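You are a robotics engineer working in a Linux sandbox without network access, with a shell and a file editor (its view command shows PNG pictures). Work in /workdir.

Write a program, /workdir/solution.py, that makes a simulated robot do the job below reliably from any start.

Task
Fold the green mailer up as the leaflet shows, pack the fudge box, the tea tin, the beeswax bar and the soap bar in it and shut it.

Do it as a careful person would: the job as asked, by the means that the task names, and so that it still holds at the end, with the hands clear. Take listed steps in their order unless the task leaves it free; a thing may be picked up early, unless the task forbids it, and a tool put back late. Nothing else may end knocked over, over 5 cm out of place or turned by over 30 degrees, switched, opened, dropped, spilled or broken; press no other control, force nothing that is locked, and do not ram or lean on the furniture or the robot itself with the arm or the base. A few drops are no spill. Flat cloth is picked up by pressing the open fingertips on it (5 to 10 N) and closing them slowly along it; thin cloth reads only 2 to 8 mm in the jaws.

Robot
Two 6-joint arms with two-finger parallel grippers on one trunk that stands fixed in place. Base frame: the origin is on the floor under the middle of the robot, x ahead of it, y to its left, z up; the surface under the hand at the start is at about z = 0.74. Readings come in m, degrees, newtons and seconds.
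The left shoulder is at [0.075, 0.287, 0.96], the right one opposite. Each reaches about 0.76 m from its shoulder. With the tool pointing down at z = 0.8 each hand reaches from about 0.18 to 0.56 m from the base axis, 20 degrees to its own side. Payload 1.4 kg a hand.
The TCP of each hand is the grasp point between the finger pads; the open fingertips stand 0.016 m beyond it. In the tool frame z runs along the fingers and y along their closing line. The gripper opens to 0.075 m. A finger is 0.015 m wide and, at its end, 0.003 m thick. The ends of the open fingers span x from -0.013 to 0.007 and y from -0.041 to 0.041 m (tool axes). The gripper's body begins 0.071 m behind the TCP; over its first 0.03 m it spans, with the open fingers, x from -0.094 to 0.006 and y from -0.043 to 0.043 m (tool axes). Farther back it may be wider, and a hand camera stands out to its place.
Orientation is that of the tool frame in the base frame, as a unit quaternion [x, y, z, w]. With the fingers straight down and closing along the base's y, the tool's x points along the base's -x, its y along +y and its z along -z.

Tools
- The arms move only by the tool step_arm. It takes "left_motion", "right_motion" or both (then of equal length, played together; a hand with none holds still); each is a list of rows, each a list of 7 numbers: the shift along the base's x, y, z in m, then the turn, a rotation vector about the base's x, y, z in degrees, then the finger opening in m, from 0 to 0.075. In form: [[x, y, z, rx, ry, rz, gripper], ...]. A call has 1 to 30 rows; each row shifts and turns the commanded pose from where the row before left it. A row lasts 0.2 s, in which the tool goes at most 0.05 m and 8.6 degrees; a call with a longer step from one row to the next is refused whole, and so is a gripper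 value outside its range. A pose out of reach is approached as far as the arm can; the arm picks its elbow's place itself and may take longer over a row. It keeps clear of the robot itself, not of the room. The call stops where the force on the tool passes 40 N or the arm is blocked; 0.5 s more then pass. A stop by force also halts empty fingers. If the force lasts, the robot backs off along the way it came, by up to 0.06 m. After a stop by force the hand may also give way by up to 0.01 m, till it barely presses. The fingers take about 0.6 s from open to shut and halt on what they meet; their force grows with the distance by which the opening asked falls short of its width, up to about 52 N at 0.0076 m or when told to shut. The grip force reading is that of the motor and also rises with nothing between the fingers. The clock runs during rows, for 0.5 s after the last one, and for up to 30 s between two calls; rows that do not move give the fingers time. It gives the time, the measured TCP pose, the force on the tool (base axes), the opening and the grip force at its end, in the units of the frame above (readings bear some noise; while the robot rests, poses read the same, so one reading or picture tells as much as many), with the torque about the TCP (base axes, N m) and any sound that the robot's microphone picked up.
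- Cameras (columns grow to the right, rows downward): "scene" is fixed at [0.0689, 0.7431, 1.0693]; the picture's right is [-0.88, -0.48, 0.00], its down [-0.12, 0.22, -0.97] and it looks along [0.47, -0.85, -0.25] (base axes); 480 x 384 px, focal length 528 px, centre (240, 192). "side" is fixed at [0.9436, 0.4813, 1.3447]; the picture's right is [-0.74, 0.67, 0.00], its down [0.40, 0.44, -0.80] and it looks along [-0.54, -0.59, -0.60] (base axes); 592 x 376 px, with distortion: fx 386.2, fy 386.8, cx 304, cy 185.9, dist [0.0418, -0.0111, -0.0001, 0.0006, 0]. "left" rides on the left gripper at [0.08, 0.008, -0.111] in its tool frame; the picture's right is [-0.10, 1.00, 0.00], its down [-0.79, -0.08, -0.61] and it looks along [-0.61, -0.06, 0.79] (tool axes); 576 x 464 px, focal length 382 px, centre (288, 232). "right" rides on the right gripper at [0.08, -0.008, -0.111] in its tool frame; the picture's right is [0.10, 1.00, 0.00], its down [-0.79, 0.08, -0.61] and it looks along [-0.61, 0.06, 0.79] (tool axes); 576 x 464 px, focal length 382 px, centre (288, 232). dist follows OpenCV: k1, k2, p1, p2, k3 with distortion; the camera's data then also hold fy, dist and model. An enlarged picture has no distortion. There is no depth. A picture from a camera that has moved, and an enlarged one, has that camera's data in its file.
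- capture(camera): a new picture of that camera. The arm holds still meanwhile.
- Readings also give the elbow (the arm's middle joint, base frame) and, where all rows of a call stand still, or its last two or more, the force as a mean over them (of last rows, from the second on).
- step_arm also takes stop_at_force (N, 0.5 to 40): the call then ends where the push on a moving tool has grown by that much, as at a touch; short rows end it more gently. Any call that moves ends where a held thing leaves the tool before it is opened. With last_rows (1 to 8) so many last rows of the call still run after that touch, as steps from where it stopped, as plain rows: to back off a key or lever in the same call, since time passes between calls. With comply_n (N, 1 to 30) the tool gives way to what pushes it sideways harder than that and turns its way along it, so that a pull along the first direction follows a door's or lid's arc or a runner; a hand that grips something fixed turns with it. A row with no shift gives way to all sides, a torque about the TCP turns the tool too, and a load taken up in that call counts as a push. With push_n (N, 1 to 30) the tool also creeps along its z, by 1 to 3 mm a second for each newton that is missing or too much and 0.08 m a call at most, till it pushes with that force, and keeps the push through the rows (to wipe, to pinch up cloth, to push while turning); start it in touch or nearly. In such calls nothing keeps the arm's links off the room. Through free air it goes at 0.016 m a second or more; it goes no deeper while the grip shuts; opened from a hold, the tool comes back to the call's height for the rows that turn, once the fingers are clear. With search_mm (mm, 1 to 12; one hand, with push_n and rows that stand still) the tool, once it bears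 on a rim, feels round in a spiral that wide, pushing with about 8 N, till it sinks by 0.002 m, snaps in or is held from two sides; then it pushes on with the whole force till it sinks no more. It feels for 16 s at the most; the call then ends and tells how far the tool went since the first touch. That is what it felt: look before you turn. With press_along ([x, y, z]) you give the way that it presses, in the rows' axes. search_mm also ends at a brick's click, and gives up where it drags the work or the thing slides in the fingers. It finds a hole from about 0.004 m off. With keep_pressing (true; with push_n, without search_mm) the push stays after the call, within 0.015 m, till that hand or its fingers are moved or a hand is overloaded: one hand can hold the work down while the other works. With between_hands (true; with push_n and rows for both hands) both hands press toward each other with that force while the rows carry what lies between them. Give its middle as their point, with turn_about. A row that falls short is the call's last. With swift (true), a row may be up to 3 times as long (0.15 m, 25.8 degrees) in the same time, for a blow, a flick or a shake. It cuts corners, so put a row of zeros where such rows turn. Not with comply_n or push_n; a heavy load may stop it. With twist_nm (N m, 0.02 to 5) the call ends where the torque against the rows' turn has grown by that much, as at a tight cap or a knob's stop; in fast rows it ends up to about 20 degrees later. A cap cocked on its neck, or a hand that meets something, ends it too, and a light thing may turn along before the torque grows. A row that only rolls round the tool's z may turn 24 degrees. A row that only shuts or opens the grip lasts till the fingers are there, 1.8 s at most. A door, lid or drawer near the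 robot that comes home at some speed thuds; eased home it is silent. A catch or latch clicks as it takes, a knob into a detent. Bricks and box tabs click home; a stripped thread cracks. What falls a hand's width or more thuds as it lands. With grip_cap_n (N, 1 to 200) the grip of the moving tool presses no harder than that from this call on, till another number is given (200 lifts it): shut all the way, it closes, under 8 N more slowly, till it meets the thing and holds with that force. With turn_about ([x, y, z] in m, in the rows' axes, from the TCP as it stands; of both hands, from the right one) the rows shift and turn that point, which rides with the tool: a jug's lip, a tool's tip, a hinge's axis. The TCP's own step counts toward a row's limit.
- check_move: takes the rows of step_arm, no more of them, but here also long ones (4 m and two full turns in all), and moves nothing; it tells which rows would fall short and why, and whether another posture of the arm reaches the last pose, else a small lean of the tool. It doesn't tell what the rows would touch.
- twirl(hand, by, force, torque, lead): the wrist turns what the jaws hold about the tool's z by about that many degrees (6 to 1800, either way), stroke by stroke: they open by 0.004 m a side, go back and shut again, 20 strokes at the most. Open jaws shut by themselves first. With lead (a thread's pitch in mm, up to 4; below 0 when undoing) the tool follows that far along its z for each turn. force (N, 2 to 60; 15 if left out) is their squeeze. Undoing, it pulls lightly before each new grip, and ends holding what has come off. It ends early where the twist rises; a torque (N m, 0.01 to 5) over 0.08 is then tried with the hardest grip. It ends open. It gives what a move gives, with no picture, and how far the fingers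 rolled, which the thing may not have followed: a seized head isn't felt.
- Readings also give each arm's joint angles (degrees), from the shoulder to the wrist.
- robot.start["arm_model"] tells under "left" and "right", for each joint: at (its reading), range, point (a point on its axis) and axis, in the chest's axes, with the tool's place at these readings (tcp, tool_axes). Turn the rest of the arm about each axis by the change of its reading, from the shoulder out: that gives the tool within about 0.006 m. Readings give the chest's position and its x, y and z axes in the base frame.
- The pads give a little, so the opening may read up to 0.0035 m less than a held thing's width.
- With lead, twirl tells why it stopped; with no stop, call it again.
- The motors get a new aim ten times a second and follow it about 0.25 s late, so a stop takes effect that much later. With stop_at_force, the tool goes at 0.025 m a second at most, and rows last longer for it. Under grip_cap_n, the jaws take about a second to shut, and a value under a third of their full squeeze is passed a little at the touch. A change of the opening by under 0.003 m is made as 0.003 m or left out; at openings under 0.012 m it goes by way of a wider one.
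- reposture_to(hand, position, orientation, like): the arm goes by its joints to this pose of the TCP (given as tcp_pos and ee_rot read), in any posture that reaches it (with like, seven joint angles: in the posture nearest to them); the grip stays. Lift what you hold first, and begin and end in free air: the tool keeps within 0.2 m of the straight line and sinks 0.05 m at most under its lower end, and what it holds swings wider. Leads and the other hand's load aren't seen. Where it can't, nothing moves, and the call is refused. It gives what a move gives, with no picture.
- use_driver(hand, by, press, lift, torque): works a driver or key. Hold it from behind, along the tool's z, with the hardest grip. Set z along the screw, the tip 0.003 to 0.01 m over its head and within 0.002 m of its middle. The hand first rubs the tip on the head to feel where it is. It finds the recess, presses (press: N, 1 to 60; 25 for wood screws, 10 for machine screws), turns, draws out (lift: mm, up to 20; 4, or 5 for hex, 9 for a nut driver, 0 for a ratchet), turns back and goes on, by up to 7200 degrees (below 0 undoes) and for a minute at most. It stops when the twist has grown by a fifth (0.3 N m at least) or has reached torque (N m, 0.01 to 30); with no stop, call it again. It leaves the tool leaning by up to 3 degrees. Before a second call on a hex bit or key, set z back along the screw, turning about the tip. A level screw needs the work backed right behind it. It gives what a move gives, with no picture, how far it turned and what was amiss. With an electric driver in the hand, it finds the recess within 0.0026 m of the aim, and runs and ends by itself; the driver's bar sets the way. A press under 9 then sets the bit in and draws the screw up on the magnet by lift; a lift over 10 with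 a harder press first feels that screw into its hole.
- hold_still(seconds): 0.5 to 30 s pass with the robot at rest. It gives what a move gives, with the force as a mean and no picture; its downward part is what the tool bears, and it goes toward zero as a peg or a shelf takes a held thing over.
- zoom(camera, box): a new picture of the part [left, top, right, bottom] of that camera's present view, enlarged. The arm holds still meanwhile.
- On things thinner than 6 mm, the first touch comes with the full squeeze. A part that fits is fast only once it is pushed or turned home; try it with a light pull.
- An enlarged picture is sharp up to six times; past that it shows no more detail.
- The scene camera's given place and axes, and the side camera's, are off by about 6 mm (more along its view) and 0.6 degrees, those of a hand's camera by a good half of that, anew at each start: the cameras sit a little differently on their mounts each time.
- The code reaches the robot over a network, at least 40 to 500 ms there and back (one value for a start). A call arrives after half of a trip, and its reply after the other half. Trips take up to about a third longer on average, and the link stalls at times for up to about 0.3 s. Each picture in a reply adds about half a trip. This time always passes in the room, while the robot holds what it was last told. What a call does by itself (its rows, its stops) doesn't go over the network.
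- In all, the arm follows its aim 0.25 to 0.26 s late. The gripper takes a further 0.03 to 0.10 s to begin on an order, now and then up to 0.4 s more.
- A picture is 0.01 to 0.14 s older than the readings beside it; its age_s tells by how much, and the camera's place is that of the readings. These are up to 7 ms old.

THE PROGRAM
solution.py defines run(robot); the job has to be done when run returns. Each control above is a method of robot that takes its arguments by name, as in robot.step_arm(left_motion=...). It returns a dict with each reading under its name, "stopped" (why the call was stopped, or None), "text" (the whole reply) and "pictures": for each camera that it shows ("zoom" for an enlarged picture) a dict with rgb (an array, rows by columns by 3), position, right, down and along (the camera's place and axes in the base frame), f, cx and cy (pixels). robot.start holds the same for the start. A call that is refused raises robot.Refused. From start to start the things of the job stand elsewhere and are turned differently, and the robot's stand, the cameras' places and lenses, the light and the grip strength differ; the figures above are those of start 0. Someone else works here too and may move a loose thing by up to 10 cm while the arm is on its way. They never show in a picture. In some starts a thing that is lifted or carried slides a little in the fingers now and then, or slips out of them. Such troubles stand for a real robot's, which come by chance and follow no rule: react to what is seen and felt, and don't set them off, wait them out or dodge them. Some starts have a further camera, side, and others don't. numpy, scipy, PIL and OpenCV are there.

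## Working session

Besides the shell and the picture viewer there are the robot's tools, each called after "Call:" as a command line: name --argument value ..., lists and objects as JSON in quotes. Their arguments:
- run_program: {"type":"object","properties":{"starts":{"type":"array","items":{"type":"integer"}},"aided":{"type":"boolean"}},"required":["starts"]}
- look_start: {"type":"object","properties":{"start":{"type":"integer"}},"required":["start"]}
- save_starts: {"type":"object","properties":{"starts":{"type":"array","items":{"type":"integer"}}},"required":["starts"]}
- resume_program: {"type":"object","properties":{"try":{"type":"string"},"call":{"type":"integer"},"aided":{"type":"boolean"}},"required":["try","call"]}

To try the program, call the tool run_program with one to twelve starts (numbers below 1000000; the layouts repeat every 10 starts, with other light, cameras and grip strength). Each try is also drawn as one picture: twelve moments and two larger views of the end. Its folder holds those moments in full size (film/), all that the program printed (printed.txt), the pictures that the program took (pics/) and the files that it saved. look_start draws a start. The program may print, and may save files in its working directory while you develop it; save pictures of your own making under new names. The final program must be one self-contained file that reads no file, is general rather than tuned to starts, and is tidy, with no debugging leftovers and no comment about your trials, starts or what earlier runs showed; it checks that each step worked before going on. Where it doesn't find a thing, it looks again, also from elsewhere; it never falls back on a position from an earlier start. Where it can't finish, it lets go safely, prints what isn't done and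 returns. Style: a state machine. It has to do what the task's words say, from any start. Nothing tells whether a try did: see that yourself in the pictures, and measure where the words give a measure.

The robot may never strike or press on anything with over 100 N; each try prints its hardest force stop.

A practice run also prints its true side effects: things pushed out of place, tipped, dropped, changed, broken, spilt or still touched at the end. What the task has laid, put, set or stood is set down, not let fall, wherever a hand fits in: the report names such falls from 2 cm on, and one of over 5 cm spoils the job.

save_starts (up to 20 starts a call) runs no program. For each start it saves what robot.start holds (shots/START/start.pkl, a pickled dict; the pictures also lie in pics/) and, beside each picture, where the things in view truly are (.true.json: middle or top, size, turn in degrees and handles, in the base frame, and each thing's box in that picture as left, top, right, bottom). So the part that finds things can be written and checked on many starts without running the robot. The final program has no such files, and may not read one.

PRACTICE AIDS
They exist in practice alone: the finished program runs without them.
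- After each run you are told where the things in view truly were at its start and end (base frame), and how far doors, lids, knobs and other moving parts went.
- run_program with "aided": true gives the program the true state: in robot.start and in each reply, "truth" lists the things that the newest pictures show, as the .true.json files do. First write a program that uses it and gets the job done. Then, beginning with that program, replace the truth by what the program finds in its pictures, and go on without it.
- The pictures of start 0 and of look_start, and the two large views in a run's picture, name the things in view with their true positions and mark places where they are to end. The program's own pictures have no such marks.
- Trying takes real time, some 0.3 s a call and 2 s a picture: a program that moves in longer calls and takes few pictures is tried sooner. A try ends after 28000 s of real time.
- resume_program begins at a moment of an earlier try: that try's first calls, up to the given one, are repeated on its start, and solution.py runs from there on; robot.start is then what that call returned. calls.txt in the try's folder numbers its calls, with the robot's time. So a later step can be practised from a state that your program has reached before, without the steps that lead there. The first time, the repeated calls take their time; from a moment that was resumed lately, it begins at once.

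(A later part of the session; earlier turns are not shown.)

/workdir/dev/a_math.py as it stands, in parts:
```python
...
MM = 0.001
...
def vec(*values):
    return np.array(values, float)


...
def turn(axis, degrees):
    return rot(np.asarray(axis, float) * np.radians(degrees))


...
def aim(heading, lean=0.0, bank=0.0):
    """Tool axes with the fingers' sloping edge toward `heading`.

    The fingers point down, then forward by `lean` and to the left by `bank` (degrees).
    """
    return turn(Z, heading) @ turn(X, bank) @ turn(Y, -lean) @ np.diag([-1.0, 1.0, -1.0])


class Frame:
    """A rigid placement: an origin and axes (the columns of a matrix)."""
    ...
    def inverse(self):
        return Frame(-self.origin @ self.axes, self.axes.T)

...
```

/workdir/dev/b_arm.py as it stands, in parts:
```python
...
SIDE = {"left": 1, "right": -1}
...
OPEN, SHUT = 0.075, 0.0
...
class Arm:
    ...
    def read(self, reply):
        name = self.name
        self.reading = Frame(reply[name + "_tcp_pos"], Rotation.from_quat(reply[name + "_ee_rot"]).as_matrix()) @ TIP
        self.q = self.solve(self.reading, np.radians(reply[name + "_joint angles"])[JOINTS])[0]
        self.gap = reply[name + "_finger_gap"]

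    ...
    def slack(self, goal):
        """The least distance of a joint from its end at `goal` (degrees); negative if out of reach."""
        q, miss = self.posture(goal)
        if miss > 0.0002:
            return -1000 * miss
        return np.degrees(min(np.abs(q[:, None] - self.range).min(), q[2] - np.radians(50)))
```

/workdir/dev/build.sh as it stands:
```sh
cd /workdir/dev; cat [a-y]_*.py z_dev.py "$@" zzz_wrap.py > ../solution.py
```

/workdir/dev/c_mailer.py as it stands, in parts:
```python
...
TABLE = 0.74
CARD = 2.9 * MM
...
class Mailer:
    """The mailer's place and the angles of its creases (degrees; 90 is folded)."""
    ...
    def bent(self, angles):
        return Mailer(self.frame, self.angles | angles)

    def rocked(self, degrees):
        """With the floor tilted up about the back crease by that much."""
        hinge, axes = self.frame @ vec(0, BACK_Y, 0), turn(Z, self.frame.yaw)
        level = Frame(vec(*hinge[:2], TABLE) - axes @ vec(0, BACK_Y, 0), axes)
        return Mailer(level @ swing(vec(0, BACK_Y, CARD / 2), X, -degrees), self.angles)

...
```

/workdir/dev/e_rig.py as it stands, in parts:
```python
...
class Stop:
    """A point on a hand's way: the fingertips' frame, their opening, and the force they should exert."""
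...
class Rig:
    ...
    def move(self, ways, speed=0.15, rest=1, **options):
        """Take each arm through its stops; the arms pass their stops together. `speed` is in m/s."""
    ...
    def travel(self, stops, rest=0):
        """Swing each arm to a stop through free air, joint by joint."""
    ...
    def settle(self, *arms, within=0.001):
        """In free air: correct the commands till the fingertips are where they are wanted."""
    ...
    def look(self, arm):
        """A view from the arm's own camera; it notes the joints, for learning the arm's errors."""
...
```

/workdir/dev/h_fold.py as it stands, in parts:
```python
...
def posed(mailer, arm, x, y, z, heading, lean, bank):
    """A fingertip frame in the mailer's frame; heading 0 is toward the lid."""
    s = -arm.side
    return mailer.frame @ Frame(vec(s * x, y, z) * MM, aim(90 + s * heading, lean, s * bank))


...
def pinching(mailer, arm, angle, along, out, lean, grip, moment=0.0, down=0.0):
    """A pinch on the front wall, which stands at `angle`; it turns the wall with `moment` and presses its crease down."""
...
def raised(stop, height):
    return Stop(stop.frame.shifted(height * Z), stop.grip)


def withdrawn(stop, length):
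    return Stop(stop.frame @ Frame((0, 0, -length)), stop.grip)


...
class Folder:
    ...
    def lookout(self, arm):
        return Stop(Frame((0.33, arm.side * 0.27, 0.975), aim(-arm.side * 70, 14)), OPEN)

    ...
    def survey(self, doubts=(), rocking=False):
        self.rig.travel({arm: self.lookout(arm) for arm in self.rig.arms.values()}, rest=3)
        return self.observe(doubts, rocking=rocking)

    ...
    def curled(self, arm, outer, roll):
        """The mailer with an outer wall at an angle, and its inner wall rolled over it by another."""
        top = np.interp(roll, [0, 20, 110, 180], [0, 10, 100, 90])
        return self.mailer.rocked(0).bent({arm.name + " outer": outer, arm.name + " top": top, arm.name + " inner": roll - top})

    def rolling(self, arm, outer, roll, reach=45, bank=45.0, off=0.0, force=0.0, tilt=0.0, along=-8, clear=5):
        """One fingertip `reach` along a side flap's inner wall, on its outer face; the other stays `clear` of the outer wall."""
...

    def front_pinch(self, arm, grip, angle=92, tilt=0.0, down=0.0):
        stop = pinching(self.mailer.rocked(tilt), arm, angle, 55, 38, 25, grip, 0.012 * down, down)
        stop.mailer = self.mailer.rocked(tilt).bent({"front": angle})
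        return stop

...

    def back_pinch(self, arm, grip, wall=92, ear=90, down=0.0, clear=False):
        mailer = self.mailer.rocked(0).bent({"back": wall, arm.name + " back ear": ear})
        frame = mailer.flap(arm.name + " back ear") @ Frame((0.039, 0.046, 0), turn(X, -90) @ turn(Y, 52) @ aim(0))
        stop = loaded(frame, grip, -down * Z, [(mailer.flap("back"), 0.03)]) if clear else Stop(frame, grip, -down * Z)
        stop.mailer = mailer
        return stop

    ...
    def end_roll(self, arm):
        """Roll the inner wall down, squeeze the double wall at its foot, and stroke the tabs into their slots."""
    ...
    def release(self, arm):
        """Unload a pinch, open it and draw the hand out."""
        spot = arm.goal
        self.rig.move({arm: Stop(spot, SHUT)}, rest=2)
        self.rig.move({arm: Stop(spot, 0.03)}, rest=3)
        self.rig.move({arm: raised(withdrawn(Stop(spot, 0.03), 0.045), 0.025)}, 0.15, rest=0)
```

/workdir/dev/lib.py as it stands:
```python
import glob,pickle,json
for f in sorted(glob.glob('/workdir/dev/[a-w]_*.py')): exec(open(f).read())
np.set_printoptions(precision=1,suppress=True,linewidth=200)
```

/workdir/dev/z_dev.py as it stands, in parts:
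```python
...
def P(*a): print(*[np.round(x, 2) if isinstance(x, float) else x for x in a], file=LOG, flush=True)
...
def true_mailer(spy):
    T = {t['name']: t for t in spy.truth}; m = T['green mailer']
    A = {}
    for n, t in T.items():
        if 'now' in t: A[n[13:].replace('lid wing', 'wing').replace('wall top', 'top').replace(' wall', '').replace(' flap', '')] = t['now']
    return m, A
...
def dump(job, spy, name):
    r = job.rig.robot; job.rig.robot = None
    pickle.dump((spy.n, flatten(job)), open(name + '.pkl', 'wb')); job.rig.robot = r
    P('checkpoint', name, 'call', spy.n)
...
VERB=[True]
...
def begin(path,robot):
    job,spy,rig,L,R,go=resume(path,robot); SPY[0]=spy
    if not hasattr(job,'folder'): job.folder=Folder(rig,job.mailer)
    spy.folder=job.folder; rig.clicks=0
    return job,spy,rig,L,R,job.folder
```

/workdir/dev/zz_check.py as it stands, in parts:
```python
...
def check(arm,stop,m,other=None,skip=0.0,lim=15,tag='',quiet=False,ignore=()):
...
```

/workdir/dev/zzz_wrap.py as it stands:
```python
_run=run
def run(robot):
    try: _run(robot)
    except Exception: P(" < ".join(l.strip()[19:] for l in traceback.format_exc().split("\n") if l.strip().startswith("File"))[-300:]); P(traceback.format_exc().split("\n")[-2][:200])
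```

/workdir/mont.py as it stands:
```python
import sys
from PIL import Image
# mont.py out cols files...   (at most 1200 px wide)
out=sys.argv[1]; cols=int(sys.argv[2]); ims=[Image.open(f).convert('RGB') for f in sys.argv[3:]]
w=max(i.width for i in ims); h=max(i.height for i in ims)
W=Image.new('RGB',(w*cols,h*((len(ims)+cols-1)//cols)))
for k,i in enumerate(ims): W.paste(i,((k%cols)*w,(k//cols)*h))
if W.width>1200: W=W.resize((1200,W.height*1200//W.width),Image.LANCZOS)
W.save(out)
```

```bash
cd /workdir/dev; python3 - <<'E'
s=open('h_fold.py').read()
i=s.index('    def front_pinch(self'); j=s.index('    def back_pinch(self')
s=s[:i]+'''    def front_pinch(self, arm, grip, angle=85, tilt=0.0, down=0.0):
        stop = pinching(self.mailer.rocked(tilt), arm, angle, 55, 38, 25, grip, 0.012 * down * (angle > 88), down)
        stop.mailer = self.mailer.rocked(tilt).bent({"front": angle})
        return stop

    def raise_side(self, arm, tilt=25):
        """Tilt the mailer by its front wall with the other hand, put a finger under the side flap and swing that up."""
        rig, other = self.rig, self.rig.other(arm)

        def under(reach, off, outer=0, tilt=tilt, along=-25):
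            return self.rolling(arm, outer, outer, reach, off=off, tilt=tilt, along=along)

        def held(angle=85, tilt=0.0, down=0.0):
            return self.front_pinch(other, SHUT, angle, tilt, down)

        ready = self.front_pinch(other, 0.04, self.mailer.angles["front"])
        rig.travel({other: raised(withdrawn(ready, 0.045), 0.03), arm: raised(under(95, 0), 0.06)})
        rig.move({other: withdrawn(ready, 0.04), arm: under(90, 8)}, 0.15, rest=2)
        rig.settle(other, arm, within=0.003)
        rig.move({other: ready}, 0.1)
        rig.move({other: Stop(ready.frame, SHUT)}, rest=4)
        rig.move({other: [held(86, tilt / 2), held(87, tilt)]}, 0.08, rest=2)
        rig.move({arm: [under(75, 28), under(40, 28)]}, 0.08)
        rig.move({other: [held(86, tilt / 2), held(), held(down=10)],
                  arm: [under(39, 22, 6, tilt / 2, -20), under(37, 15, 12, 0, -15), under(37, 12, 14, 0, -15)]}, 0.06, rest=2)
        rig.move({arm: [self.rolling(arm, outer, 16, 35, off=4, force=1.2) for outer in (30, 45)]}, 0.08)
        rig.move({other: [held(88, down=11), held(91, down=12)],
                  arm: [self.rolling(arm, outer, 16, 38, off=4, force=1.2) for outer in (60, 75)]}, 0.08)
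        rig.move({arm: self.rolling(arm, 87, 18, 38, off=3, force=1.2)}, 0.08)
        self.mailer = self.mailer.bent({"front": 89})

    def lower_side(self, arm):
        """Let a side flap sink back; it stays off the table."""
        rig = self.rig
        rig.move({arm: [self.rolling(arm, 65, 10, 44, off=4), self.rolling(arm, 45, 5, 44, off=6), self.rolling(arm, 30, 0, 50, off=12),
                        self.rolling(arm, 30, 0, 85, off=15)]}, 0.1, rest=0)
        self.mailer = self.curled(arm, 38, 5)

'''+s[j:]
open('h_fold.py','w').write(s)
E
cat > e6.py <<'E'
def run(robot):
    job,spy,rig,L,R,f=begin('072*/one',robot); VERB[0]=False
    g=lambda x,y,z,hd,gap:Stop(Frame((x,y,TABLE+z),aim(hd,20)),gap)
    rig.travel({L:g(.403,.285,.07,-10,OPEN)}); rig.settle(L,within=.002); rig.move({L:g(.403,.285,.009,-10,OPEN)},.1)
    rig.move({L:g(.403,.285,.009,-10,SHUT)},rest=6,grip_cap_n=10); P(L.gap,spy.last['left_gripper_force'])
    rig.move({L:[g(.403,.285,.024,-10,SHUT),g(.42,.44,.024,0,SHUT),g(.42,.44,.009,0,SHUT)]},.12,rest=2)
    rig.move({L:g(.42,.44,.009,0,OPEN)},rest=3,grip_cap_n=200); rig.move({L:g(.42,.44,.1,0,OPEN)}); f.survey(); dump(job,spy,'one'); VERB[0]=True
    f.raise_side(L); rig.move({L:f.rolling(L,90,42,38,45,3,1.4),R:f.front_pinch(R,SHUT,89,down=10)},.08); P(f.end_roll(L)); f.release(R)
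    f.survey(('back','lid')); dump(job,spy,'two')
E
sh build.sh e6.py
```

```text
(no output)
```

Call:
resume_program --try "072_start0" --call 275 --aided true

```text
start 0: the program ran to its end; ended at 634 s after 34 calls; force stops 0; side effects: none; picture: runs/073_start0/film.png
truly, at the start (base frame, m): green mailer middle [0.453, 0.0, 0.741], turned -147.0 degrees; fudge box middle [0.4, 0.282, 0.749], turned -10.0 degrees; green mailer inside top [0.455, -0.003, 0.743], turned -147.0 degrees; tea tin middle [0.587, 0.245, 0.749], turned 179.0 degrees; beeswax bar middle [0.386, -0.454, 0.748], turned -100.0 degrees; soap bar middle [0.293, -0.324, 0.749], turned 179.0 degrees; green mailer right back ear middle [0.393, -0.154, 0.741], turned to 0.0 degrees (shut 90.0, open 0.0); green mailer right lid wing middle [0.459, -0.23, 0.741], turned to 0.0 degrees (shut 90.0, open 0.0); green mailer right inner wall middle [0.278, -0.114, 0.741], turned to 0.0 degrees (shut 90.0, open 0.0); green mailer right wall top middle [0.306, -0.095, 0.741], turned to 0.0 degrees (shut 90.0, open 0.0); green mailer right front ear middle [0.287, 0.007, 0.741], turned to -0.0 degrees (shut 90.0, open 0.0); green mailer right outer wall middle [0.335, -0.076, 0.741], turned to 0.0 degrees (shut 90.0, open 0.0); green mailer front wall middle [0.399, 0.082, 0.741], turned to 0.0 degrees (shut 90.0, open 0.0); green mailer back wall middle [0.506, -0.082, 0.741], turned to -0.0 degrees (shut 90.0, open 0.0); green mailer lid middle [0.559, -0.162, 0.741], turned to 0.0 degrees (shut 90.0, open 0.0); green mailer tuck flap middle [0.61, -0.24, 0.741], turned to -0.0 degrees (shut 90.0, open 0.0)
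truly, at the end (base frame, m): green mailer middle [0.393, -0.006, 0.741], turned -93.0 degrees; fudge box middle [0.415, 0.435, 0.749], turned 0.0 degrees; green mailer inside top [0.397, -0.006, 0.743], turned -93.0 degrees; tea tin middle [0.587, 0.245, 0.749], turned 179.0 degrees; beeswax bar middle [0.386, -0.454, 0.748], turned -100.0 degrees; soap bar middle [0.289, -0.339, 0.749], turned 159.0 degrees; green mailer right lid wing middle [0.455, -0.13, 0.871], turned to -0.8 degrees (shut 90.0, open 0.0); green mailer left lid wing middle [0.468, 0.111, 0.871], turned to 0.1 degrees (shut 90.0, open 0.0); green mailer right wall top middle [0.387, -0.111, 0.805], turned to 80.6 degrees (shut 90.0, open 0.0); green mailer left wall top middle [0.398, 0.099, 0.805], turned to 80.6 degrees (shut 90.0, open 0.0); green mailer right outer wall middle [0.386, -0.114, 0.773], turned to 89.6 degrees (shut 90.0, open 0.0); green mailer left front ear middle [0.362, 0.101, 0.772], turned to 89.6 degrees (shut 90.0, open 0.0); green mailer right inner wall middle [0.387, -0.107, 0.775], turned to 98.7 degrees (shut 90.0, open 0.0); green mailer left outer wall middle [0.399, 0.102, 0.773], turned to 89.6 degrees (shut 90.0, open 0.0); green mailer right back ear middle [0.424, -0.113, 0.772], turned to 89.6 degrees (shut 90.0, open 0.0); green mailer left inner wall middle [0.398, 0.095, 0.775], turned to 98.7 degrees (shut 90.0, open 0.0)
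truly, parts that move: green mailer right back ear turns from 90 (shut) to 0 (open) degrees: 0 at the start, 0 to 89.6 on the way, 89.6 at the end; green mailer right lid wing turns from 90 (shut) to 0 (open) degrees: 0 at the start, -0.8 to 0 on the way, -0.8 at the end; green mailer right inner wall turns from 90 (shut) to 0 (open) degrees: 0 at the start, 0 to 109.3 on the way, 98.7 at the end; green mailer right wall top turns from 90 (shut) to 0 (open) degrees: 0 at the start, 0 to 98.2 on the way, 80.6 at the end; green mailer right front ear turns from 90 (shut) to 0 (open) degrees: -0 at the start, -0 to 89.7 on the way, 89.6 at the end; green mailer right outer wall turns from 90 (shut) to 0 (open) degrees: 0 at the start, 0 to 89.9 on the way, 89.6 at the end; green mailer front wall turns from 90 (shut) to 0 (open) degrees: 0 at the start, 0 to 91.1 on the way, 89.2 at the end; green mailer back wall turns from 90 (shut) to 0 (open) degrees: -0 at the start, -0 to 87.9 on the way, 87.9 at the end
```

```bash
cat > /workdir/lg <<'E'
#!/bin/sh
/workdir/log | sed 's/ miss \[[^]]*\]//g; s/\(back\|front\) ear/\1E/g; s/ RfrontE=90//; s/ RbackE=90//; s/ Router=90//; s/ Rinner=99//; s/ Rtop=8[01]//; s/  */ /g' | cut -c1-${1:-230}
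E
chmod +x /workdir/lg; /workdir/lg
```

```text
/workdir/runs/073_start0
0.05 11.2
see [389.6 5.4 740.1] -91.8 tilt 0.1 sh 0.52 front=90 back=87 LfrontE=83(81) LbackE=81(90)(90) Rtop=91(80) Rinner=91(99) 0.2s
checkpoint one call 284
[285] travel rl [388, -1, 741] -92.0 front=88
[286] r at [ 68.4 -66.1 77.6] r0 g39.9 ; l at [-271.4 -20.7 31.2] r0 g0.0 [388, -1, 741] -92.0 front=88
[289] r at [ 54.8 -66.4 40.8] r0 g39.9 [388, -1, 741] -92.0 front=88 back=88
[290] r at [ 53.3 -65.9 40.8] r0 g2.5 [393, -2, 742] -92.0 front=90 back=88
[291] r at [ 55.1 -41.1 91.6] r1 g2.5 [396, -3, 769] -92.0 22 front=90 back=88
[292] l at [-223.1 -25.2 13.9] r1 g0.0 [396, -6, 769] -92.0 22 front=90 LfrontE=81
[293] r at [ 54. -68.9 41.9] r1 g2.5 P [ -0.6 0.1 -11.5] ; l at [-220.5 -14.3 22.2] r1 g0.0 [392, -7, 747] -94.0 5 Linner=6 front=90 Ltop=6 Louter=10 LfrontE=81
[294] l at [-179.9 -6.2 81. ] r0 g0.0 P [ 2.1 1. -0.9] [393, -8, 743] -94.0 2 Linner=8 Ltop=9 front=87 Louter=39 LfrontE=82
[295] r at [ 54.3 -64.5 41.9] r1 g2.5 P [ -0.5 0.1 -13.4] ; l at [-131.2 -7.2 109.6] r1 g0.0 P [ 2.9 1.3 -2.1] [393, -8, 742] -94.0 Linner=6 Ltop=7 front=91 Louter=71 LfrontE=89
[296] l at [-110.7 -8.3 104.5] r1 g13.0 P [ 1.5 0.8 -1.1] [393, -8, 742] -94.0 Linner=6 Ltop=7 front=91 Louter=85 LfrontE=89
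[297] l at [-100.2 -6.4 86.2] r0 g45.6 P [ 1.9 0.7 -1.8] ; r at [ 55. -64.8 42.2] r2 g2.5 P [ -0.4 0.1 -11.5] [393, -7, 742] -94.0 Ltop=19 Linner=13 front=90 Louter=90 LfrontE=90 LbackE=90
[298] l at [-93.5 -2.6 14.3] r2 g31.3 P [-2.4 0.3 -1.4] [393, -7, 742] -94.0 Linner=63 LfrontE=90 Louter=89 Ltop=98 LbackE=90 front=90
[299] l at [-100.7 -4.1 13.5] r1 g8.4 [393, -6, 742] -93.0 Louter=90 LfrontE=90 Linner=108 Ltop=72 LbackE=90 front=89
[300] l at [-100.9 -4. 13.5] r1 g9.0 [393, -6, 742] -93.0 Louter=90 LfrontE=90 Linner=108 Ltop=72 LbackE=90 front=89
 [301] heard: click, click
[301] l at [-100.8 -4.2 7.2] r1 g9.2 [393, -6, 742] -93.0 LfrontE=90 Louter=90 Linner=100 Ltop=81 LbackE=90 front=89
[302] l at [-100.6 -2.6 10.5] r1 g30.2 [393, -6, 742] -93.0 Louter=90 Linner=99 LfrontE=90 Ltop=81 LbackE=90 front=89
[303] l at [-105.1 -36.9 81.4] r1 g30.2 [393, -6, 742] -93.0 Ltop=81 front=89 LfrontE=90 Linner=99 Louter=90 LbackE=90
True
[304] r at [ 57.5 -66.5 40.7] r1 g2.5 [393, -6, 742] -93.0 Ltop=81 front=89 LfrontE=90 Linner=99 Louter=90 LbackE=90
[305] r at [ 57.3 -66.3 40.8] r1 g30.4 [393, -6, 741] -93.0 Ltop=81 front=89 LfrontE=90 Linner=99 Louter=90 LbackE=90
[306] r at [ 74.8 -68.1 105.3] r0 g30.4 [393, -6, 741] -93.0 Ltop=81 LfrontE=90 Linner=99 Louter=90 LbackE=90 front=89
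[307] travel lr [393, -6, 741] -93.0 Ltop=81 LfrontE=90 Louter=90
see [395.5 -0.7 739.9] -93.1 tilt 0.1 sh 0.51 front=89 back=87 LfrontE=90(90) LbackE=90 Louter=88(90) Ltop=90(81) Linner=90(90)(90) Router=89(90) Rtop=90(81) Rinner=91(99) 0.8s
checkpoint two call 309
```

```bash
cd /workdir; ls shots/1/pics; python3 mont.py /tmp/m.png 4 $(for s in 1 2 4 5 6 7 8 9; do ls shots/$s/pics/*scene.png; done) $(for s in 1 4 6 8; do ls shots/$s/pics/*right.png; done); python3 -c "
import cv2; im=cv2.imread('/tmp/m.png'); print(im.shape); s=1500/im.shape[1]; cv2.imwrite('/tmp/m.png',cv2.resize(im,None,fx=s,fy=s,interpolation=cv2.INTER_AREA))"
```

```text
000_left.json
000_left.png
000_left.true.json
000_right.json
000_right.png
000_right.true.json
000_scene.json
000_scene.png
000_scene.true.json
000_side.json
000_side.png
000_side.true.json
(725, 1200, 3)
```

View /tmp/m.png

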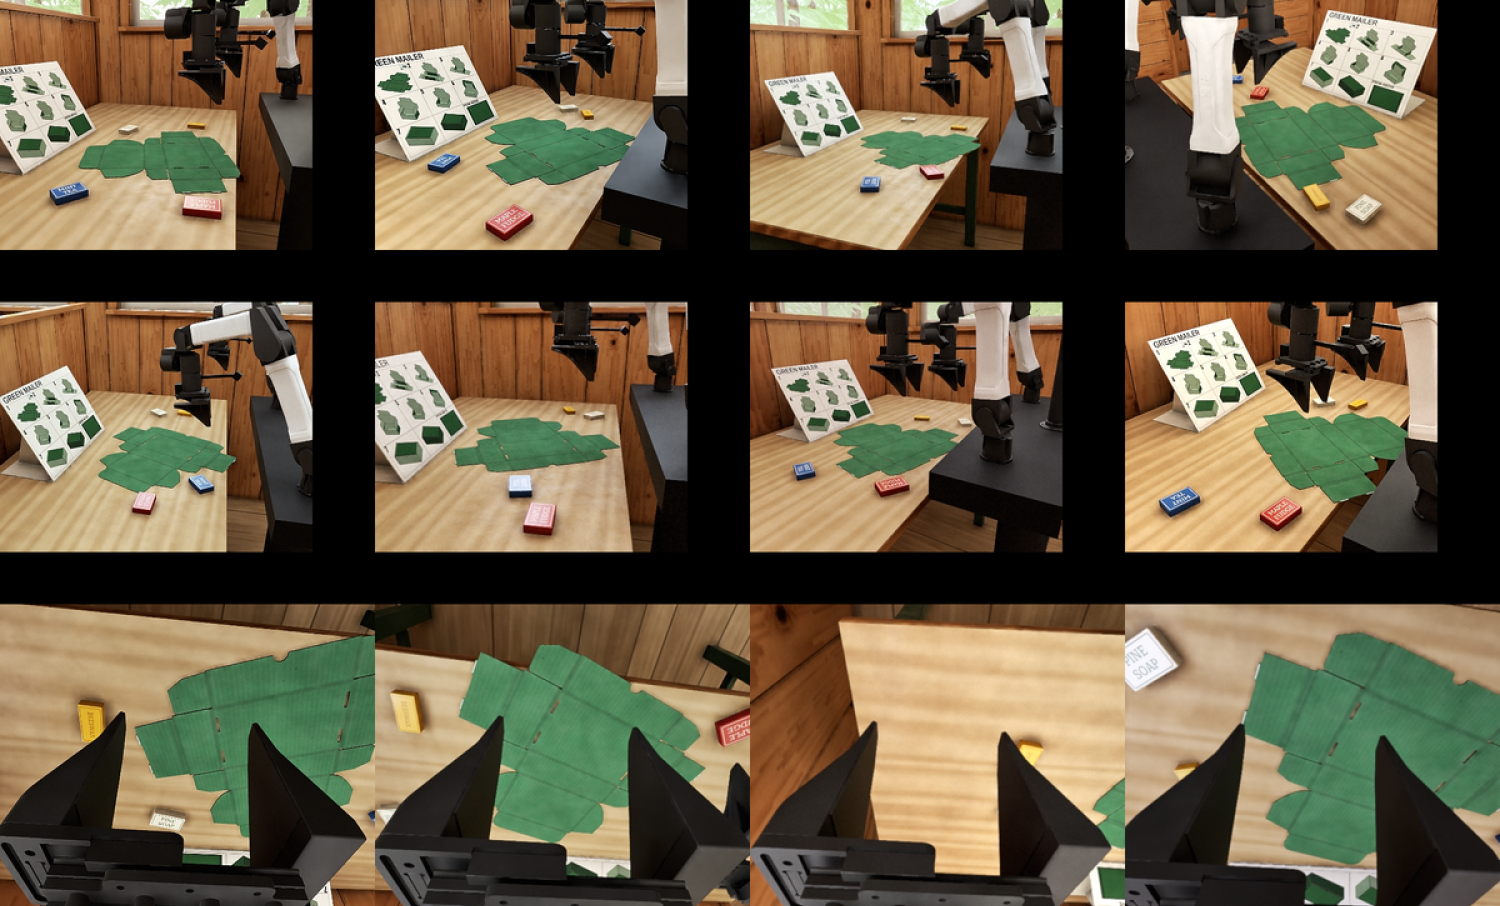

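```bash
cd /workdir/dev; cat > /tmp/c3.py <<'E'
exec(open('/workdir/dev/zz_check.py').read())
print(np.degrees(R.range).round().tolist())
# reach by tilt
for name,f in (('lean',lambda t:aim(0,t)),('bank',lambda t:aim(90,0,-t)),('bank2',lambda t:aim(-90,0,t)),('diag',lambda t:aim(50,t)),('diagb',lambda t:aim(50,t,-15))):
    out=[]
    for t in (0,12,24,36,48,60):
        ok=[d for d in np.arange(.16,.76,.01) if R.slack(Frame((.075+d,-.287,TABLE+.009),f(t)))>3]
        out.append((t,round(min(ok),2),round(max(ok),2)) if ok else None)
    print(name,out)
m=Mailer(Frame((.39,0,TABLE),turn(Z,-90)),{'front':89,'back':88}|{f'{h} {n}':90 for h in SIDE for n in ('front ear','back ear','outer','top','inner')})
for lean in (20,26):
  for tag,arm,x,y,hd,bank,w,z in (('wax',R,59,40,90,22,40,17),('soap',R,59,-21,0,-8,50,14),('tea',L,2,-15,0,0,54,12),('fudge',L,60,0,0,-8,56,14)):
    check(arm,Stop(posed(m,arm,x,y,z,hd,lean,-bank if tag=='wax' else bank),w*MM),m,tag=f'{tag}{lean}',ignore=('floor',),lim=20)
E
python3 /tmp/c3.py
```

```text
[[-148.0, 173.0], [-88.0, 118.0], [2.0, 175.0], [-88.0, 88.0], [2.0, 178.0], [-118.0, 118.0]]
lean [(0, np.float64(0.16), np.float64(0.44)), (12, np.float64(0.16), np.float64(0.49)), (24, np.float64(0.16), np.float64(0.55)), (36, np.float64(0.22), np.float64(0.6)), (48, np.float64(0.27), np.float64(0.65)), (60, np.float64(0.33), np.float64(0.68))]
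bank [(0, np.float64(0.16), np.float64(0.48)), (12, np.float64(0.16), np.float64(0.53)), (24, np.float64(0.2), np.float64(0.59)), (36, np.float64(0.25), np.float64(0.63)), (48, np.float64(0.28), np.float64(0.67)), (60, np.float64(0.38), np.float64(0.7))]
bank2 [(0, np.float64(0.16), np.float64(0.48)), (12, np.float64(0.16), np.float64(0.54)), (24, np.float64(0.21), np.float64(0.59)), (36, np.float64(0.26), np.float64(0.64)), (48, np.float64(0.29), np.float64(0.67)), (60, np.float64(0.39), np.float64(0.7))]
diag [(0, np.float64(0.16), np.float64(0.45)), (12, np.float64(0.16), np.float64(0.49)), (24, np.float64(0.16), np.float64(0.53)), (36, np.float64(0.16), np.float64(0.56)), (48, np.float64(0.17), np.float64(0.59)), (60, np.float64(0.16), np.float64(0.61))]
diagb [(0, np.float64(0.16), np.float64(0.5)), (12, np.float64(0.16), np.float64(0.54)), (24, np.float64(0.19), np.float64(0.58)), (36, np.float64(0.23), np.float64(0.61)), (48, np.float64(0.24), np.float64(0.63)), (60, np.float64(0.24), np.float64(0.65))]
wax20      slack    57 body  164 table   60 other   99  4:back/finger 7:lid/rail 7:right inner/rail 8:right top/rail 9:right wing/rail 11:right front ear/rail 13:right outer/rail 17:tuck/j5
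soap20     slack    54 body   51 table   73 other   99  8:right inner/finger 10:right top/finger 13:right front ear/finger 15:right outer/finger 17:front/rail 20:right back ear/finger
tea20      slack    48 body   57 table   79 other   99  19:lid/rail
fudge20    slack    50 body   72 table   73 other   99  4:lid/rail 5:left inner/finger 5:left wing/rail 7:left top/finger 8:tuck/j5 10:left front ear/finger 11:left outer/finger 13:left back ear/finger
wax26      slack    53 body  163 table   57 other   99  -1:right inner/rail 1:right top/rail 3:right front ear/rail 4:back/finger 4:right outer/rail 6:lid/rail 6:right wing/rail 16:right back ear/finger 16:tuck/j5
soap26     slack    60 body   42 table   64 other   99  7:right inner/finger 9:front/rail 9:right top/finger 12:right front ear/finger 14:right outer/finger
tea26      slack    54 body   48 table   66 other   99  16:front/rail
fudge26    slack    56 body   63 table   64 other   99  3:left inner/finger 5:left top/finger 9:left front ear/finger 10:left outer/finger 13:left back ear/finger 15:left wing/finger 15:lid/finger
```

```bash
cd /workdir/dev; cat > i_goods.py <<'E'


# ---------------------------------------------------------------- the goods

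GOODS_GRIP = 10


class Good:
    """A flat thing to be packed. Its frame lies under its middle, with x along its length."""

    def __init__(self, name, size, slot, lean):
        self.name, self.size, self.slot, self.lean, self.frame = name, vec(*size) * MM, slot, lean, None

    def gripped(self, frame, lean=None):
        """Where the fingertips are when they hold it at `frame`."""
        return frame @ Frame((0, 0, self.size[2] - 0.009), aim(0, self.lean if lean is None else lean))


def list_goods():
    """In the order of packing. A slot is x, y, heading and bank in the mailer's frame."""
    return [Good("beeswax bar", (70, 36, 17), (58, 40, 90, -22), 20), Good("tea tin", (74, 50, 18), (-3, -14, 0, 0), 23),
            Good("soap bar", (72, 46, 18), (58, -20, 0, -8), 23), Good("fudge box", (78, 52, 18), (-61, -10, 0, 10), 22)]


class Packer:
    def __init__(self, rig):
        self.rig = rig

    def pick(self, arm, good, frame):
        rig, spot = self.rig, Stop(good.gripped(frame), OPEN)
        rig.travel({arm: raised(spot, 0.08)})
        rig.move({arm: raised(spot, 0.025)}, 0.15, rest=2)
        rig.settle(arm, within=0.002)
        rig.move({arm: spot}, 0.08)
        rig.move({arm: Stop(spot.frame, SHUT)}, rest=6, grip_cap_n=GOODS_GRIP)
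        rig.move({arm: raised(Stop(spot.frame), 0.028)}, 0.1, rest=0)

    def put(self, arm, good, frame):
        rig, spot = self.rig, Stop(good.gripped(frame))
        rig.move({arm: raised(spot, 0.025)}, 0.12, rest=2)
        rig.settle(arm, within=0.002)
        rig.move({arm: [spot, Stop(spot.frame, None, -1.5 * Z)]}, 0.06, rest=2)
        free = Stop(spot.frame, good.size[1] + 0.007)
        rig.move({arm: free}, rest=4)
        rig.move({arm: [withdrawn(free, 0.016), raised(withdrawn(free, 0.016), 0.07)]}, 0.12, rest=0, grip_cap_n=200)

    def slot(self, mailer, good):
        x, y, heading, bank = good.slot
        lift = CARD + good.size[1] / 2 * np.sin(np.radians(abs(bank)))
        return mailer.frame @ Frame((x * MM, y * MM, lift), turn(Z, 90 + heading) @ turn(X, bank))
E
cat > e6.py <<'E'
def run(robot):
    job,spy,rig,L,R,f=begin('073*/two',robot); VERB[0]=False
    pk=Packer(rig); off=(f.mailer.frame.origin-true_mailer(spy)[0]['centre'])*[1,1,0]
    where={'beeswax bar':(.386,-.454,-100),'tea tin':(.587,.245,0),'soap bar':(.289,-.339,-21),'fudge box':(.415,.435,0)}
    for g in list_goods():
        x,y,yaw=where[g.name]; fr=Frame(vec(x,y,TABLE)+off,turn(Z,yaw)); arm=L if y>0 else R
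        P(g.name,arm.slack(g.gripped(fr))); pk.pick(arm,g,fr); P(arm.gap*1000)
        sl=pk.slot(f.mailer,g); 
        rig.move({arm:raised(Stop(g.gripped(fr)),.085)},.15,rest=0)
        rig.move({arm:raised(Stop(g.gripped(sl)),.085)},.15,rest=0); pk.put(arm,g,sl)
        rig.travel({arm:f.lookout(arm)},rest=2); v=rig.look(arm); cv2.imwrite(f'p_{g.name[:3]}.png',v.rgb[...,::-1])
        TT={t['name']:t for t in spy.truth}; M=Frame(TT['green mailer']['centre'],turn(Z,TT['green mailer']['yaw']))
        P(M.origin*1000,M.yaw,*[f"{n[:4]} {(M.inverse()@t['centre'])*1000} {t['yaw']-M.yaw:.0f} t{t['tilt']}" for n,t in TT.items() if n in where])
    f.survey(); dump(job,spy,'packed')
E
sh build.sh e6.py
```

```text
(no output)
```

Call:
resume_program --try "073_start0" --call 309 --aided true

```text
start 0: the program ran to its end; ended at 653 s after 7 calls; force stops 0; side effects: gift wax is still touched; picture: runs/074_start0/film.png
truly, at the start (base frame, m): green mailer middle [0.453, 0.0, 0.741], turned -147.0 degrees; fudge box middle [0.4, 0.282, 0.749], turned -10.0 degrees; green mailer inside top [0.455, -0.003, 0.743], turned -147.0 degrees; tea tin middle [0.587, 0.245, 0.749], turned 179.0 degrees; beeswax bar middle [0.386, -0.454, 0.748], turned -100.0 degrees; soap bar middle [0.293, -0.324, 0.749], turned 179.0 degrees; green mailer right back ear middle [0.393, -0.154, 0.741], turned to 0.0 degrees (shut 90.0, open 0.0); green mailer right lid wing middle [0.459, -0.23, 0.741], turned to 0.0 degrees (shut 90.0, open 0.0); green mailer right inner wall middle [0.278, -0.114, 0.741], turned to 0.0 degrees (shut 90.0, open 0.0); green mailer right wall top middle [0.306, -0.095, 0.741], turned to 0.0 degrees (shut 90.0, open 0.0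); green mailer right front ear middle [0.287, 0.007, 0.741], turned to -0.0 degrees (shut 90.0, open 0.0); green mailer right outer wall middle [0.335, -0.076, 0.741], turned to 0.0 degrees (shut 90.0, open 0.0); green mailer front wall middle [0.399, 0.082, 0.741], turned to 0.0 degrees (shut 90.0, open 0.0); green mailer back wall middle [0.506, -0.082, 0.741], turned to -0.0 degrees (shut 90.0, open 0.0); green mailer lid middle [0.559, -0.162, 0.741], turned to 0.0 degrees (shut 90.0, open 0.0); green mailer tuck flap middle [0.61, -0.24, 0.741], turned to -0.0 degrees (shut 90.0, open 0.0)
truly, at the end (base frame, m): green mailer middle [0.393, -0.006, 0.741], turned -93.0 degrees; fudge box middle [0.415, 0.435, 0.749], turned 0.0 degrees; green mailer inside top [0.397, -0.006, 0.743], turned -93.0 degrees; tea tin middle [0.587, 0.245, 0.749], turned 179.0 degrees; beeswax bar middle [0.387, -0.455, 0.834], turned -100.0 degrees; soap bar middle [0.289, -0.339, 0.749], turned 159.0 degrees; green mailer left lid wing middle [0.468, 0.111, 0.871], turned to 0.1 degrees (shut 90.0, open 0.0); green mailer left wall top middle [0.398, 0.099, 0.805], turned to 80.6 degrees (shut 90.0, open 0.0); green mailer left front ear middle [0.362, 0.101, 0.772], turned to 89.6 degrees (shut 90.0, open 0.0); green mailer left outer wall middle [0.399, 0.102, 0.773], turned to 89.6 degrees (shut 90.0, open 0.0); green mailer left inner wall middle [0.398, 0.095, 0.775], turned to 98.7 degrees (shut 90.0, open 0.0); green mailer left back ear middle [0.435, 0.097, 0.772], turned to 89.6 degrees (shut 90.0, open 0.0); green mailer tuck flap middle [0.463, -0.01, 0.962], turned to -0.0 degrees (shut 90.0, open 0.0); green mailer right lid wing middle [0.455, -0.13, 0.871],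 turned to -0.8 degrees (shut 90.0, open 0.0); green mailer lid middle [0.461, -0.01, 0.869], turned to -0.3 degrees (shut 90.0, open 0.0); green mailer right wall top middle [0.387, -0.111, 0.805], turned to 80.6 degrees (shut 90.0, open 0.0)
truly, parts that move: green mailer right back ear turns from 90 (shut) to 0 (open) degrees: 0 at the start, 0 to 89.6 on the way, 89.6 at the end; green mailer right lid wing turns from 90 (shut) to 0 (open) degrees: 0 at the start, -0.8 to 0 on the way, -0.8 at the end; green mailer right inner wall turns from 90 (shut) to 0 (open) degrees: 0 at the start, 0 to 98.8 on the way, 98.7 at the end; green mailer right wall top turns from 90 (shut) to 0 (open) degrees: 0 at the start, 0 to 80.6 on the way, 80.6 at the end; green mailer right front ear turns from 90 (shut) to 0 (open) degrees: -0 at the start, -0 to 89.6 on the way, 89.6 at the end; green mailer right outer wall turns from 90 (shut) to 0 (open) degrees: 0 at the start, 0 to 89.6 on the way, 89.6 at the end; green mailer front wall turns from 90 (shut) to 0 (open) degrees: 0 at the start, 0 to 91.1 on the way, 89.2 at the end; green mailer back wall turns from 90 (shut) to 0 (open) degrees: -0 at the start, -0 to 87.9 on the way, 87.9 at the end
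```

```bash
/workdir/lg 260; cd /workdir; python3 mont.py /tmp/m.png 2 runs/074*/p_bee.png runs/074*/p_fud.png
```

```text
/workdir/runs/074_start0
beeswax bar 38.11
35.7
 line 1578, in run < line 1571, in run < line 1539, in _logged < line 697, in move
<run_path>.Trouble: the right hand cannot reach [ 0.4 -0.1 0.8]Traceback (most recent call last):
  File "/workdir/mont.py", line 4, in <module>
    out=sys.argv[1]; cols=int(sys.argv[2]); ims=[Image.open(f).convert('RGB') for f in sys.argv[3:]]
                                                 ~~~~~~~~~~^^^
    fp = builtins.open(filename, "rb")
FileNotFoundError: [Errno 2] No such file or directory: 'runs/074*/p_bee.png'
```

View /tmp/m.png

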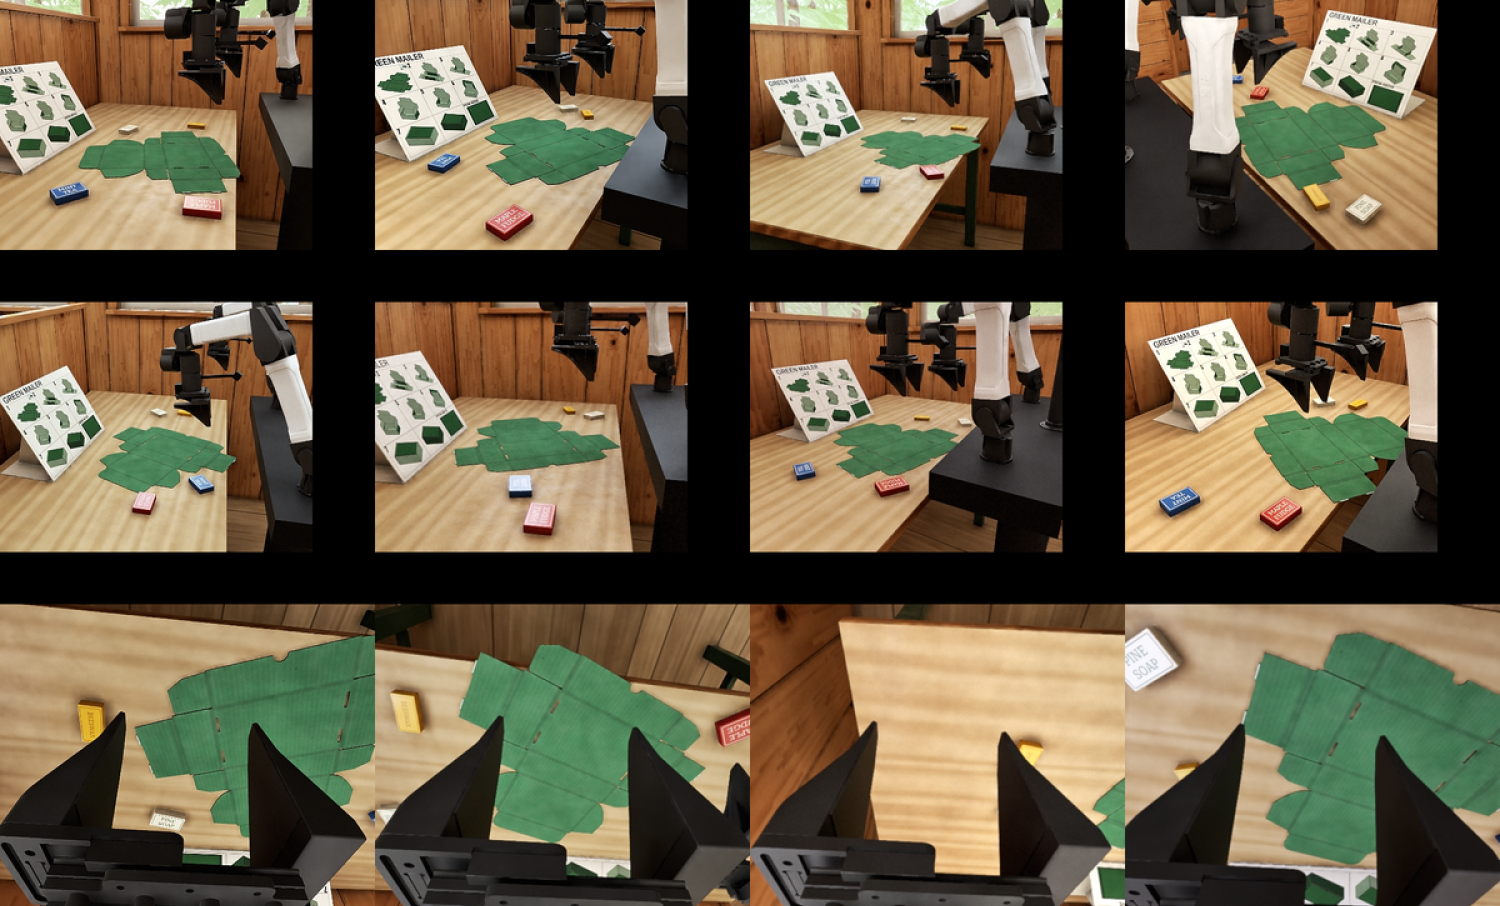

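```bash
cd /workdir/dev; python3 - <<'E'
s=open('e6.py').read()
s=s.replace("""        rig.move({arm:raised(Stop(g.gripped(fr)),.085)},.15,rest=0)
""","""        rig.travel({arm:Stop(g.gripped(Frame(f.mailer.frame@vec(-arm.side*.19,-.03,.085),sl.axes)))})
""")
open('e6.py','w').write(s)
E
sh build.sh e6.py; rm /tmp/m.png
```

```text
(no output)
```

Call:
resume_program --try "073_start0" --call 309 --aided true

```text
start 0: the program ran to its end; ended at 715 s after 35 calls; force stops 0; side effects: none; picture: runs/075_start0/film.png
truly, at the start (base frame, m): green mailer middle [0.453, 0.0, 0.741], turned -147.0 degrees; fudge box middle [0.4, 0.282, 0.749], turned -10.0 degrees; green mailer inside top [0.455, -0.003, 0.743], turned -147.0 degrees; tea tin middle [0.587, 0.245, 0.749], turned 179.0 degrees; beeswax bar middle [0.386, -0.454, 0.748], turned -100.0 degrees; soap bar middle [0.293, -0.324, 0.749], turned 179.0 degrees; green mailer right back ear middle [0.393, -0.154, 0.741], turned to 0.0 degrees (shut 90.0, open 0.0); green mailer right lid wing middle [0.459, -0.23, 0.741], turned to 0.0 degrees (shut 90.0, open 0.0); green mailer right inner wall middle [0.278, -0.114, 0.741], turned to 0.0 degrees (shut 90.0, open 0.0); green mailer right wall top middle [0.306, -0.095, 0.741], turned to 0.0 degrees (shut 90.0, open 0.0); green mailer right front ear middle [0.287, 0.007, 0.741], turned to -0.0 degrees (shut 90.0, open 0.0); green mailer right outer wall middle [0.335, -0.076, 0.741], turned to 0.0 degrees (shut 90.0, open 0.0); green mailer front wall middle [0.399, 0.082, 0.741], turned to 0.0 degrees (shut 90.0, open 0.0); green mailer back wall middle [0.506, -0.082, 0.741], turned to -0.0 degrees (shut 90.0, open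 0.0); green mailer lid middle [0.559, -0.162, 0.741], turned to 0.0 degrees (shut 90.0, open 0.0); green mailer tuck flap middle [0.61, -0.24, 0.741], turned to -0.0 degrees (shut 90.0, open 0.0)
truly, at the end (base frame, m): green mailer middle [0.398, -0.009, 0.741], turned -91.0 degrees; fudge box middle [0.415, 0.435, 0.749], turned 0.0 degrees; green mailer inside top [0.402, -0.009, 0.743], turned -91.0 degrees; tea tin middle [0.377, 0.0, 0.752], turned 176.0 degrees; beeswax bar middle [0.436, -0.064, 0.751], turned 89.0 degrees; soap bar middle [0.289, -0.339, 0.749], turned 159.0 degrees; green mailer right outer wall middle [0.396, -0.118, 0.773], turned to 89.6 degrees (shut 90.0, open 0.0); green mailer right wall top middle [0.396, -0.114, 0.805], turned to 80.6 degrees (shut 90.0, open 0.0); green mailer left lid wing middle [0.47, 0.11, 0.871], turned to 0.1 degrees (shut 90.0, open 0.0); green mailer right inner wall middle [0.396, -0.11, 0.775], turned to 98.7 degrees (shut 90.0, open 0.0); green mailer right back ear middle [0.433, -0.115, 0.772], turned to 89.6 degrees (shut 90.0, open 0.0); green mailer left wall top middle [0.401, 0.096, 0.805], turned to 80.6 degrees (shut 90.0, open 0.0); green mailer right lid wing middle [0.465, -0.131, 0.871], turned to -0.8 degrees (shut 90.0, open 0.0); green mailer left outer wall middle [0.401, 0.099, 0.773], turned to 89.6 degrees (shut 90.0, open 0.0); green mailer tuck flap middle [0.469, -0.011, 0.962], turned to -0.0 degrees (shut 90.0, open 0.0); green mailer front wall middle [0.331, -0.007, 0.773], turned to 89.3 degrees (shut 90.0, open 0.0)
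truly, parts that move: green mailer right back ear turns from 90 (shut) to 0 (open) degrees: 0 at the start, 0 to 89.6 on the way, 89.6 at the end; green mailer right lid wing turns from 90 (shut) to 0 (open) degrees: 0 at the start, -0.8 to 0 on the way, -0.8 at the end; green mailer right inner wall turns from 90 (shut) to 0 (open) degrees: 0 at the start, 0 to 98.7 on the way, 98.7 at the end; green mailer right wall top turns from 90 (shut) to 0 (open) degrees: 0 at the start, 0 to 80.6 on the way, 80.6 at the end; green mailer right front ear turns from 90 (shut) to 0 (open) degrees: -0 at the start, -0 to -0 on the way, -0 at the end; green mailer right outer wall turns from 90 (shut) to 0 (open) degrees: 0 at the start, 0 to 89.6 on the way, 89.6 at the end; green mailer front wall turns from 90 (shut) to 0 (open) degrees: 0 at the start, 0 to 89.3 on the way, 89.3 at the end; green mailer back wall turns from 90 (shut) to 0 (open) degrees: -0 at the start, -0 to 89.1 on the way, 89.1 at the end
```

```bash
/workdir/lg 260; cd /workdir; python3 mont.py /tmp/m.png 2 runs/075*/p_bee.png runs/075*/p_fud.png
```

```text
/workdir/runs/075_start0
beeswax bar 38.11
35.7
[398. -9. 741.] -91.0 fudg [-444.2 9.2 8. ] 91 t0 tea [-257.3 184.5 8. ] 270 t0 bees [54.3 39. 10. ] 180 t0 soap [ 331.9 -103.2 8. ] 250 t0
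tea tin 20.27
49.8
[398. -9. 741.] -91.0 fudg [-444.2 9.2 8. ] 91 t0 tea [ -8.6 -21.2 11. ] 267 t0 bees [54.3 39. 10. ] 180 t0 soap [ 331.9 -103.2 8. ] 250 t0
soap bar 16.93
 [344] right hand out of reach, approached as far as the arm can: row 2 (row 2: the arm would meet the robot's body; short by 0.009 m and 0.0 degrees)
 line 1578, in run < line 1568, in run < line 1356, in pick < line 1539, in _logged < line 700, in move < line 720, in play < line 676, in send
<run_path>.Trouble: the arm stopped short: out of reachTraceback (most recent call last):
  File "/workdir/mont.py", line 4, in <module>
    out=sys.argv[1]; cols=int(sys.argv[2]); ims=[Image.open(f).convert('RGB') for f in sys.argv[3:]]
                                                 ~~~~~~~~~~^^^
    fp = builtins.open(filename, "rb")
FileNotFoundError: [Errno 2] No such file or directory: 'runs/075*/p_fud.png'
```

View /tmp/m.png

```text
The path /tmp/m.png does not exist. Please provide a valid path.
```

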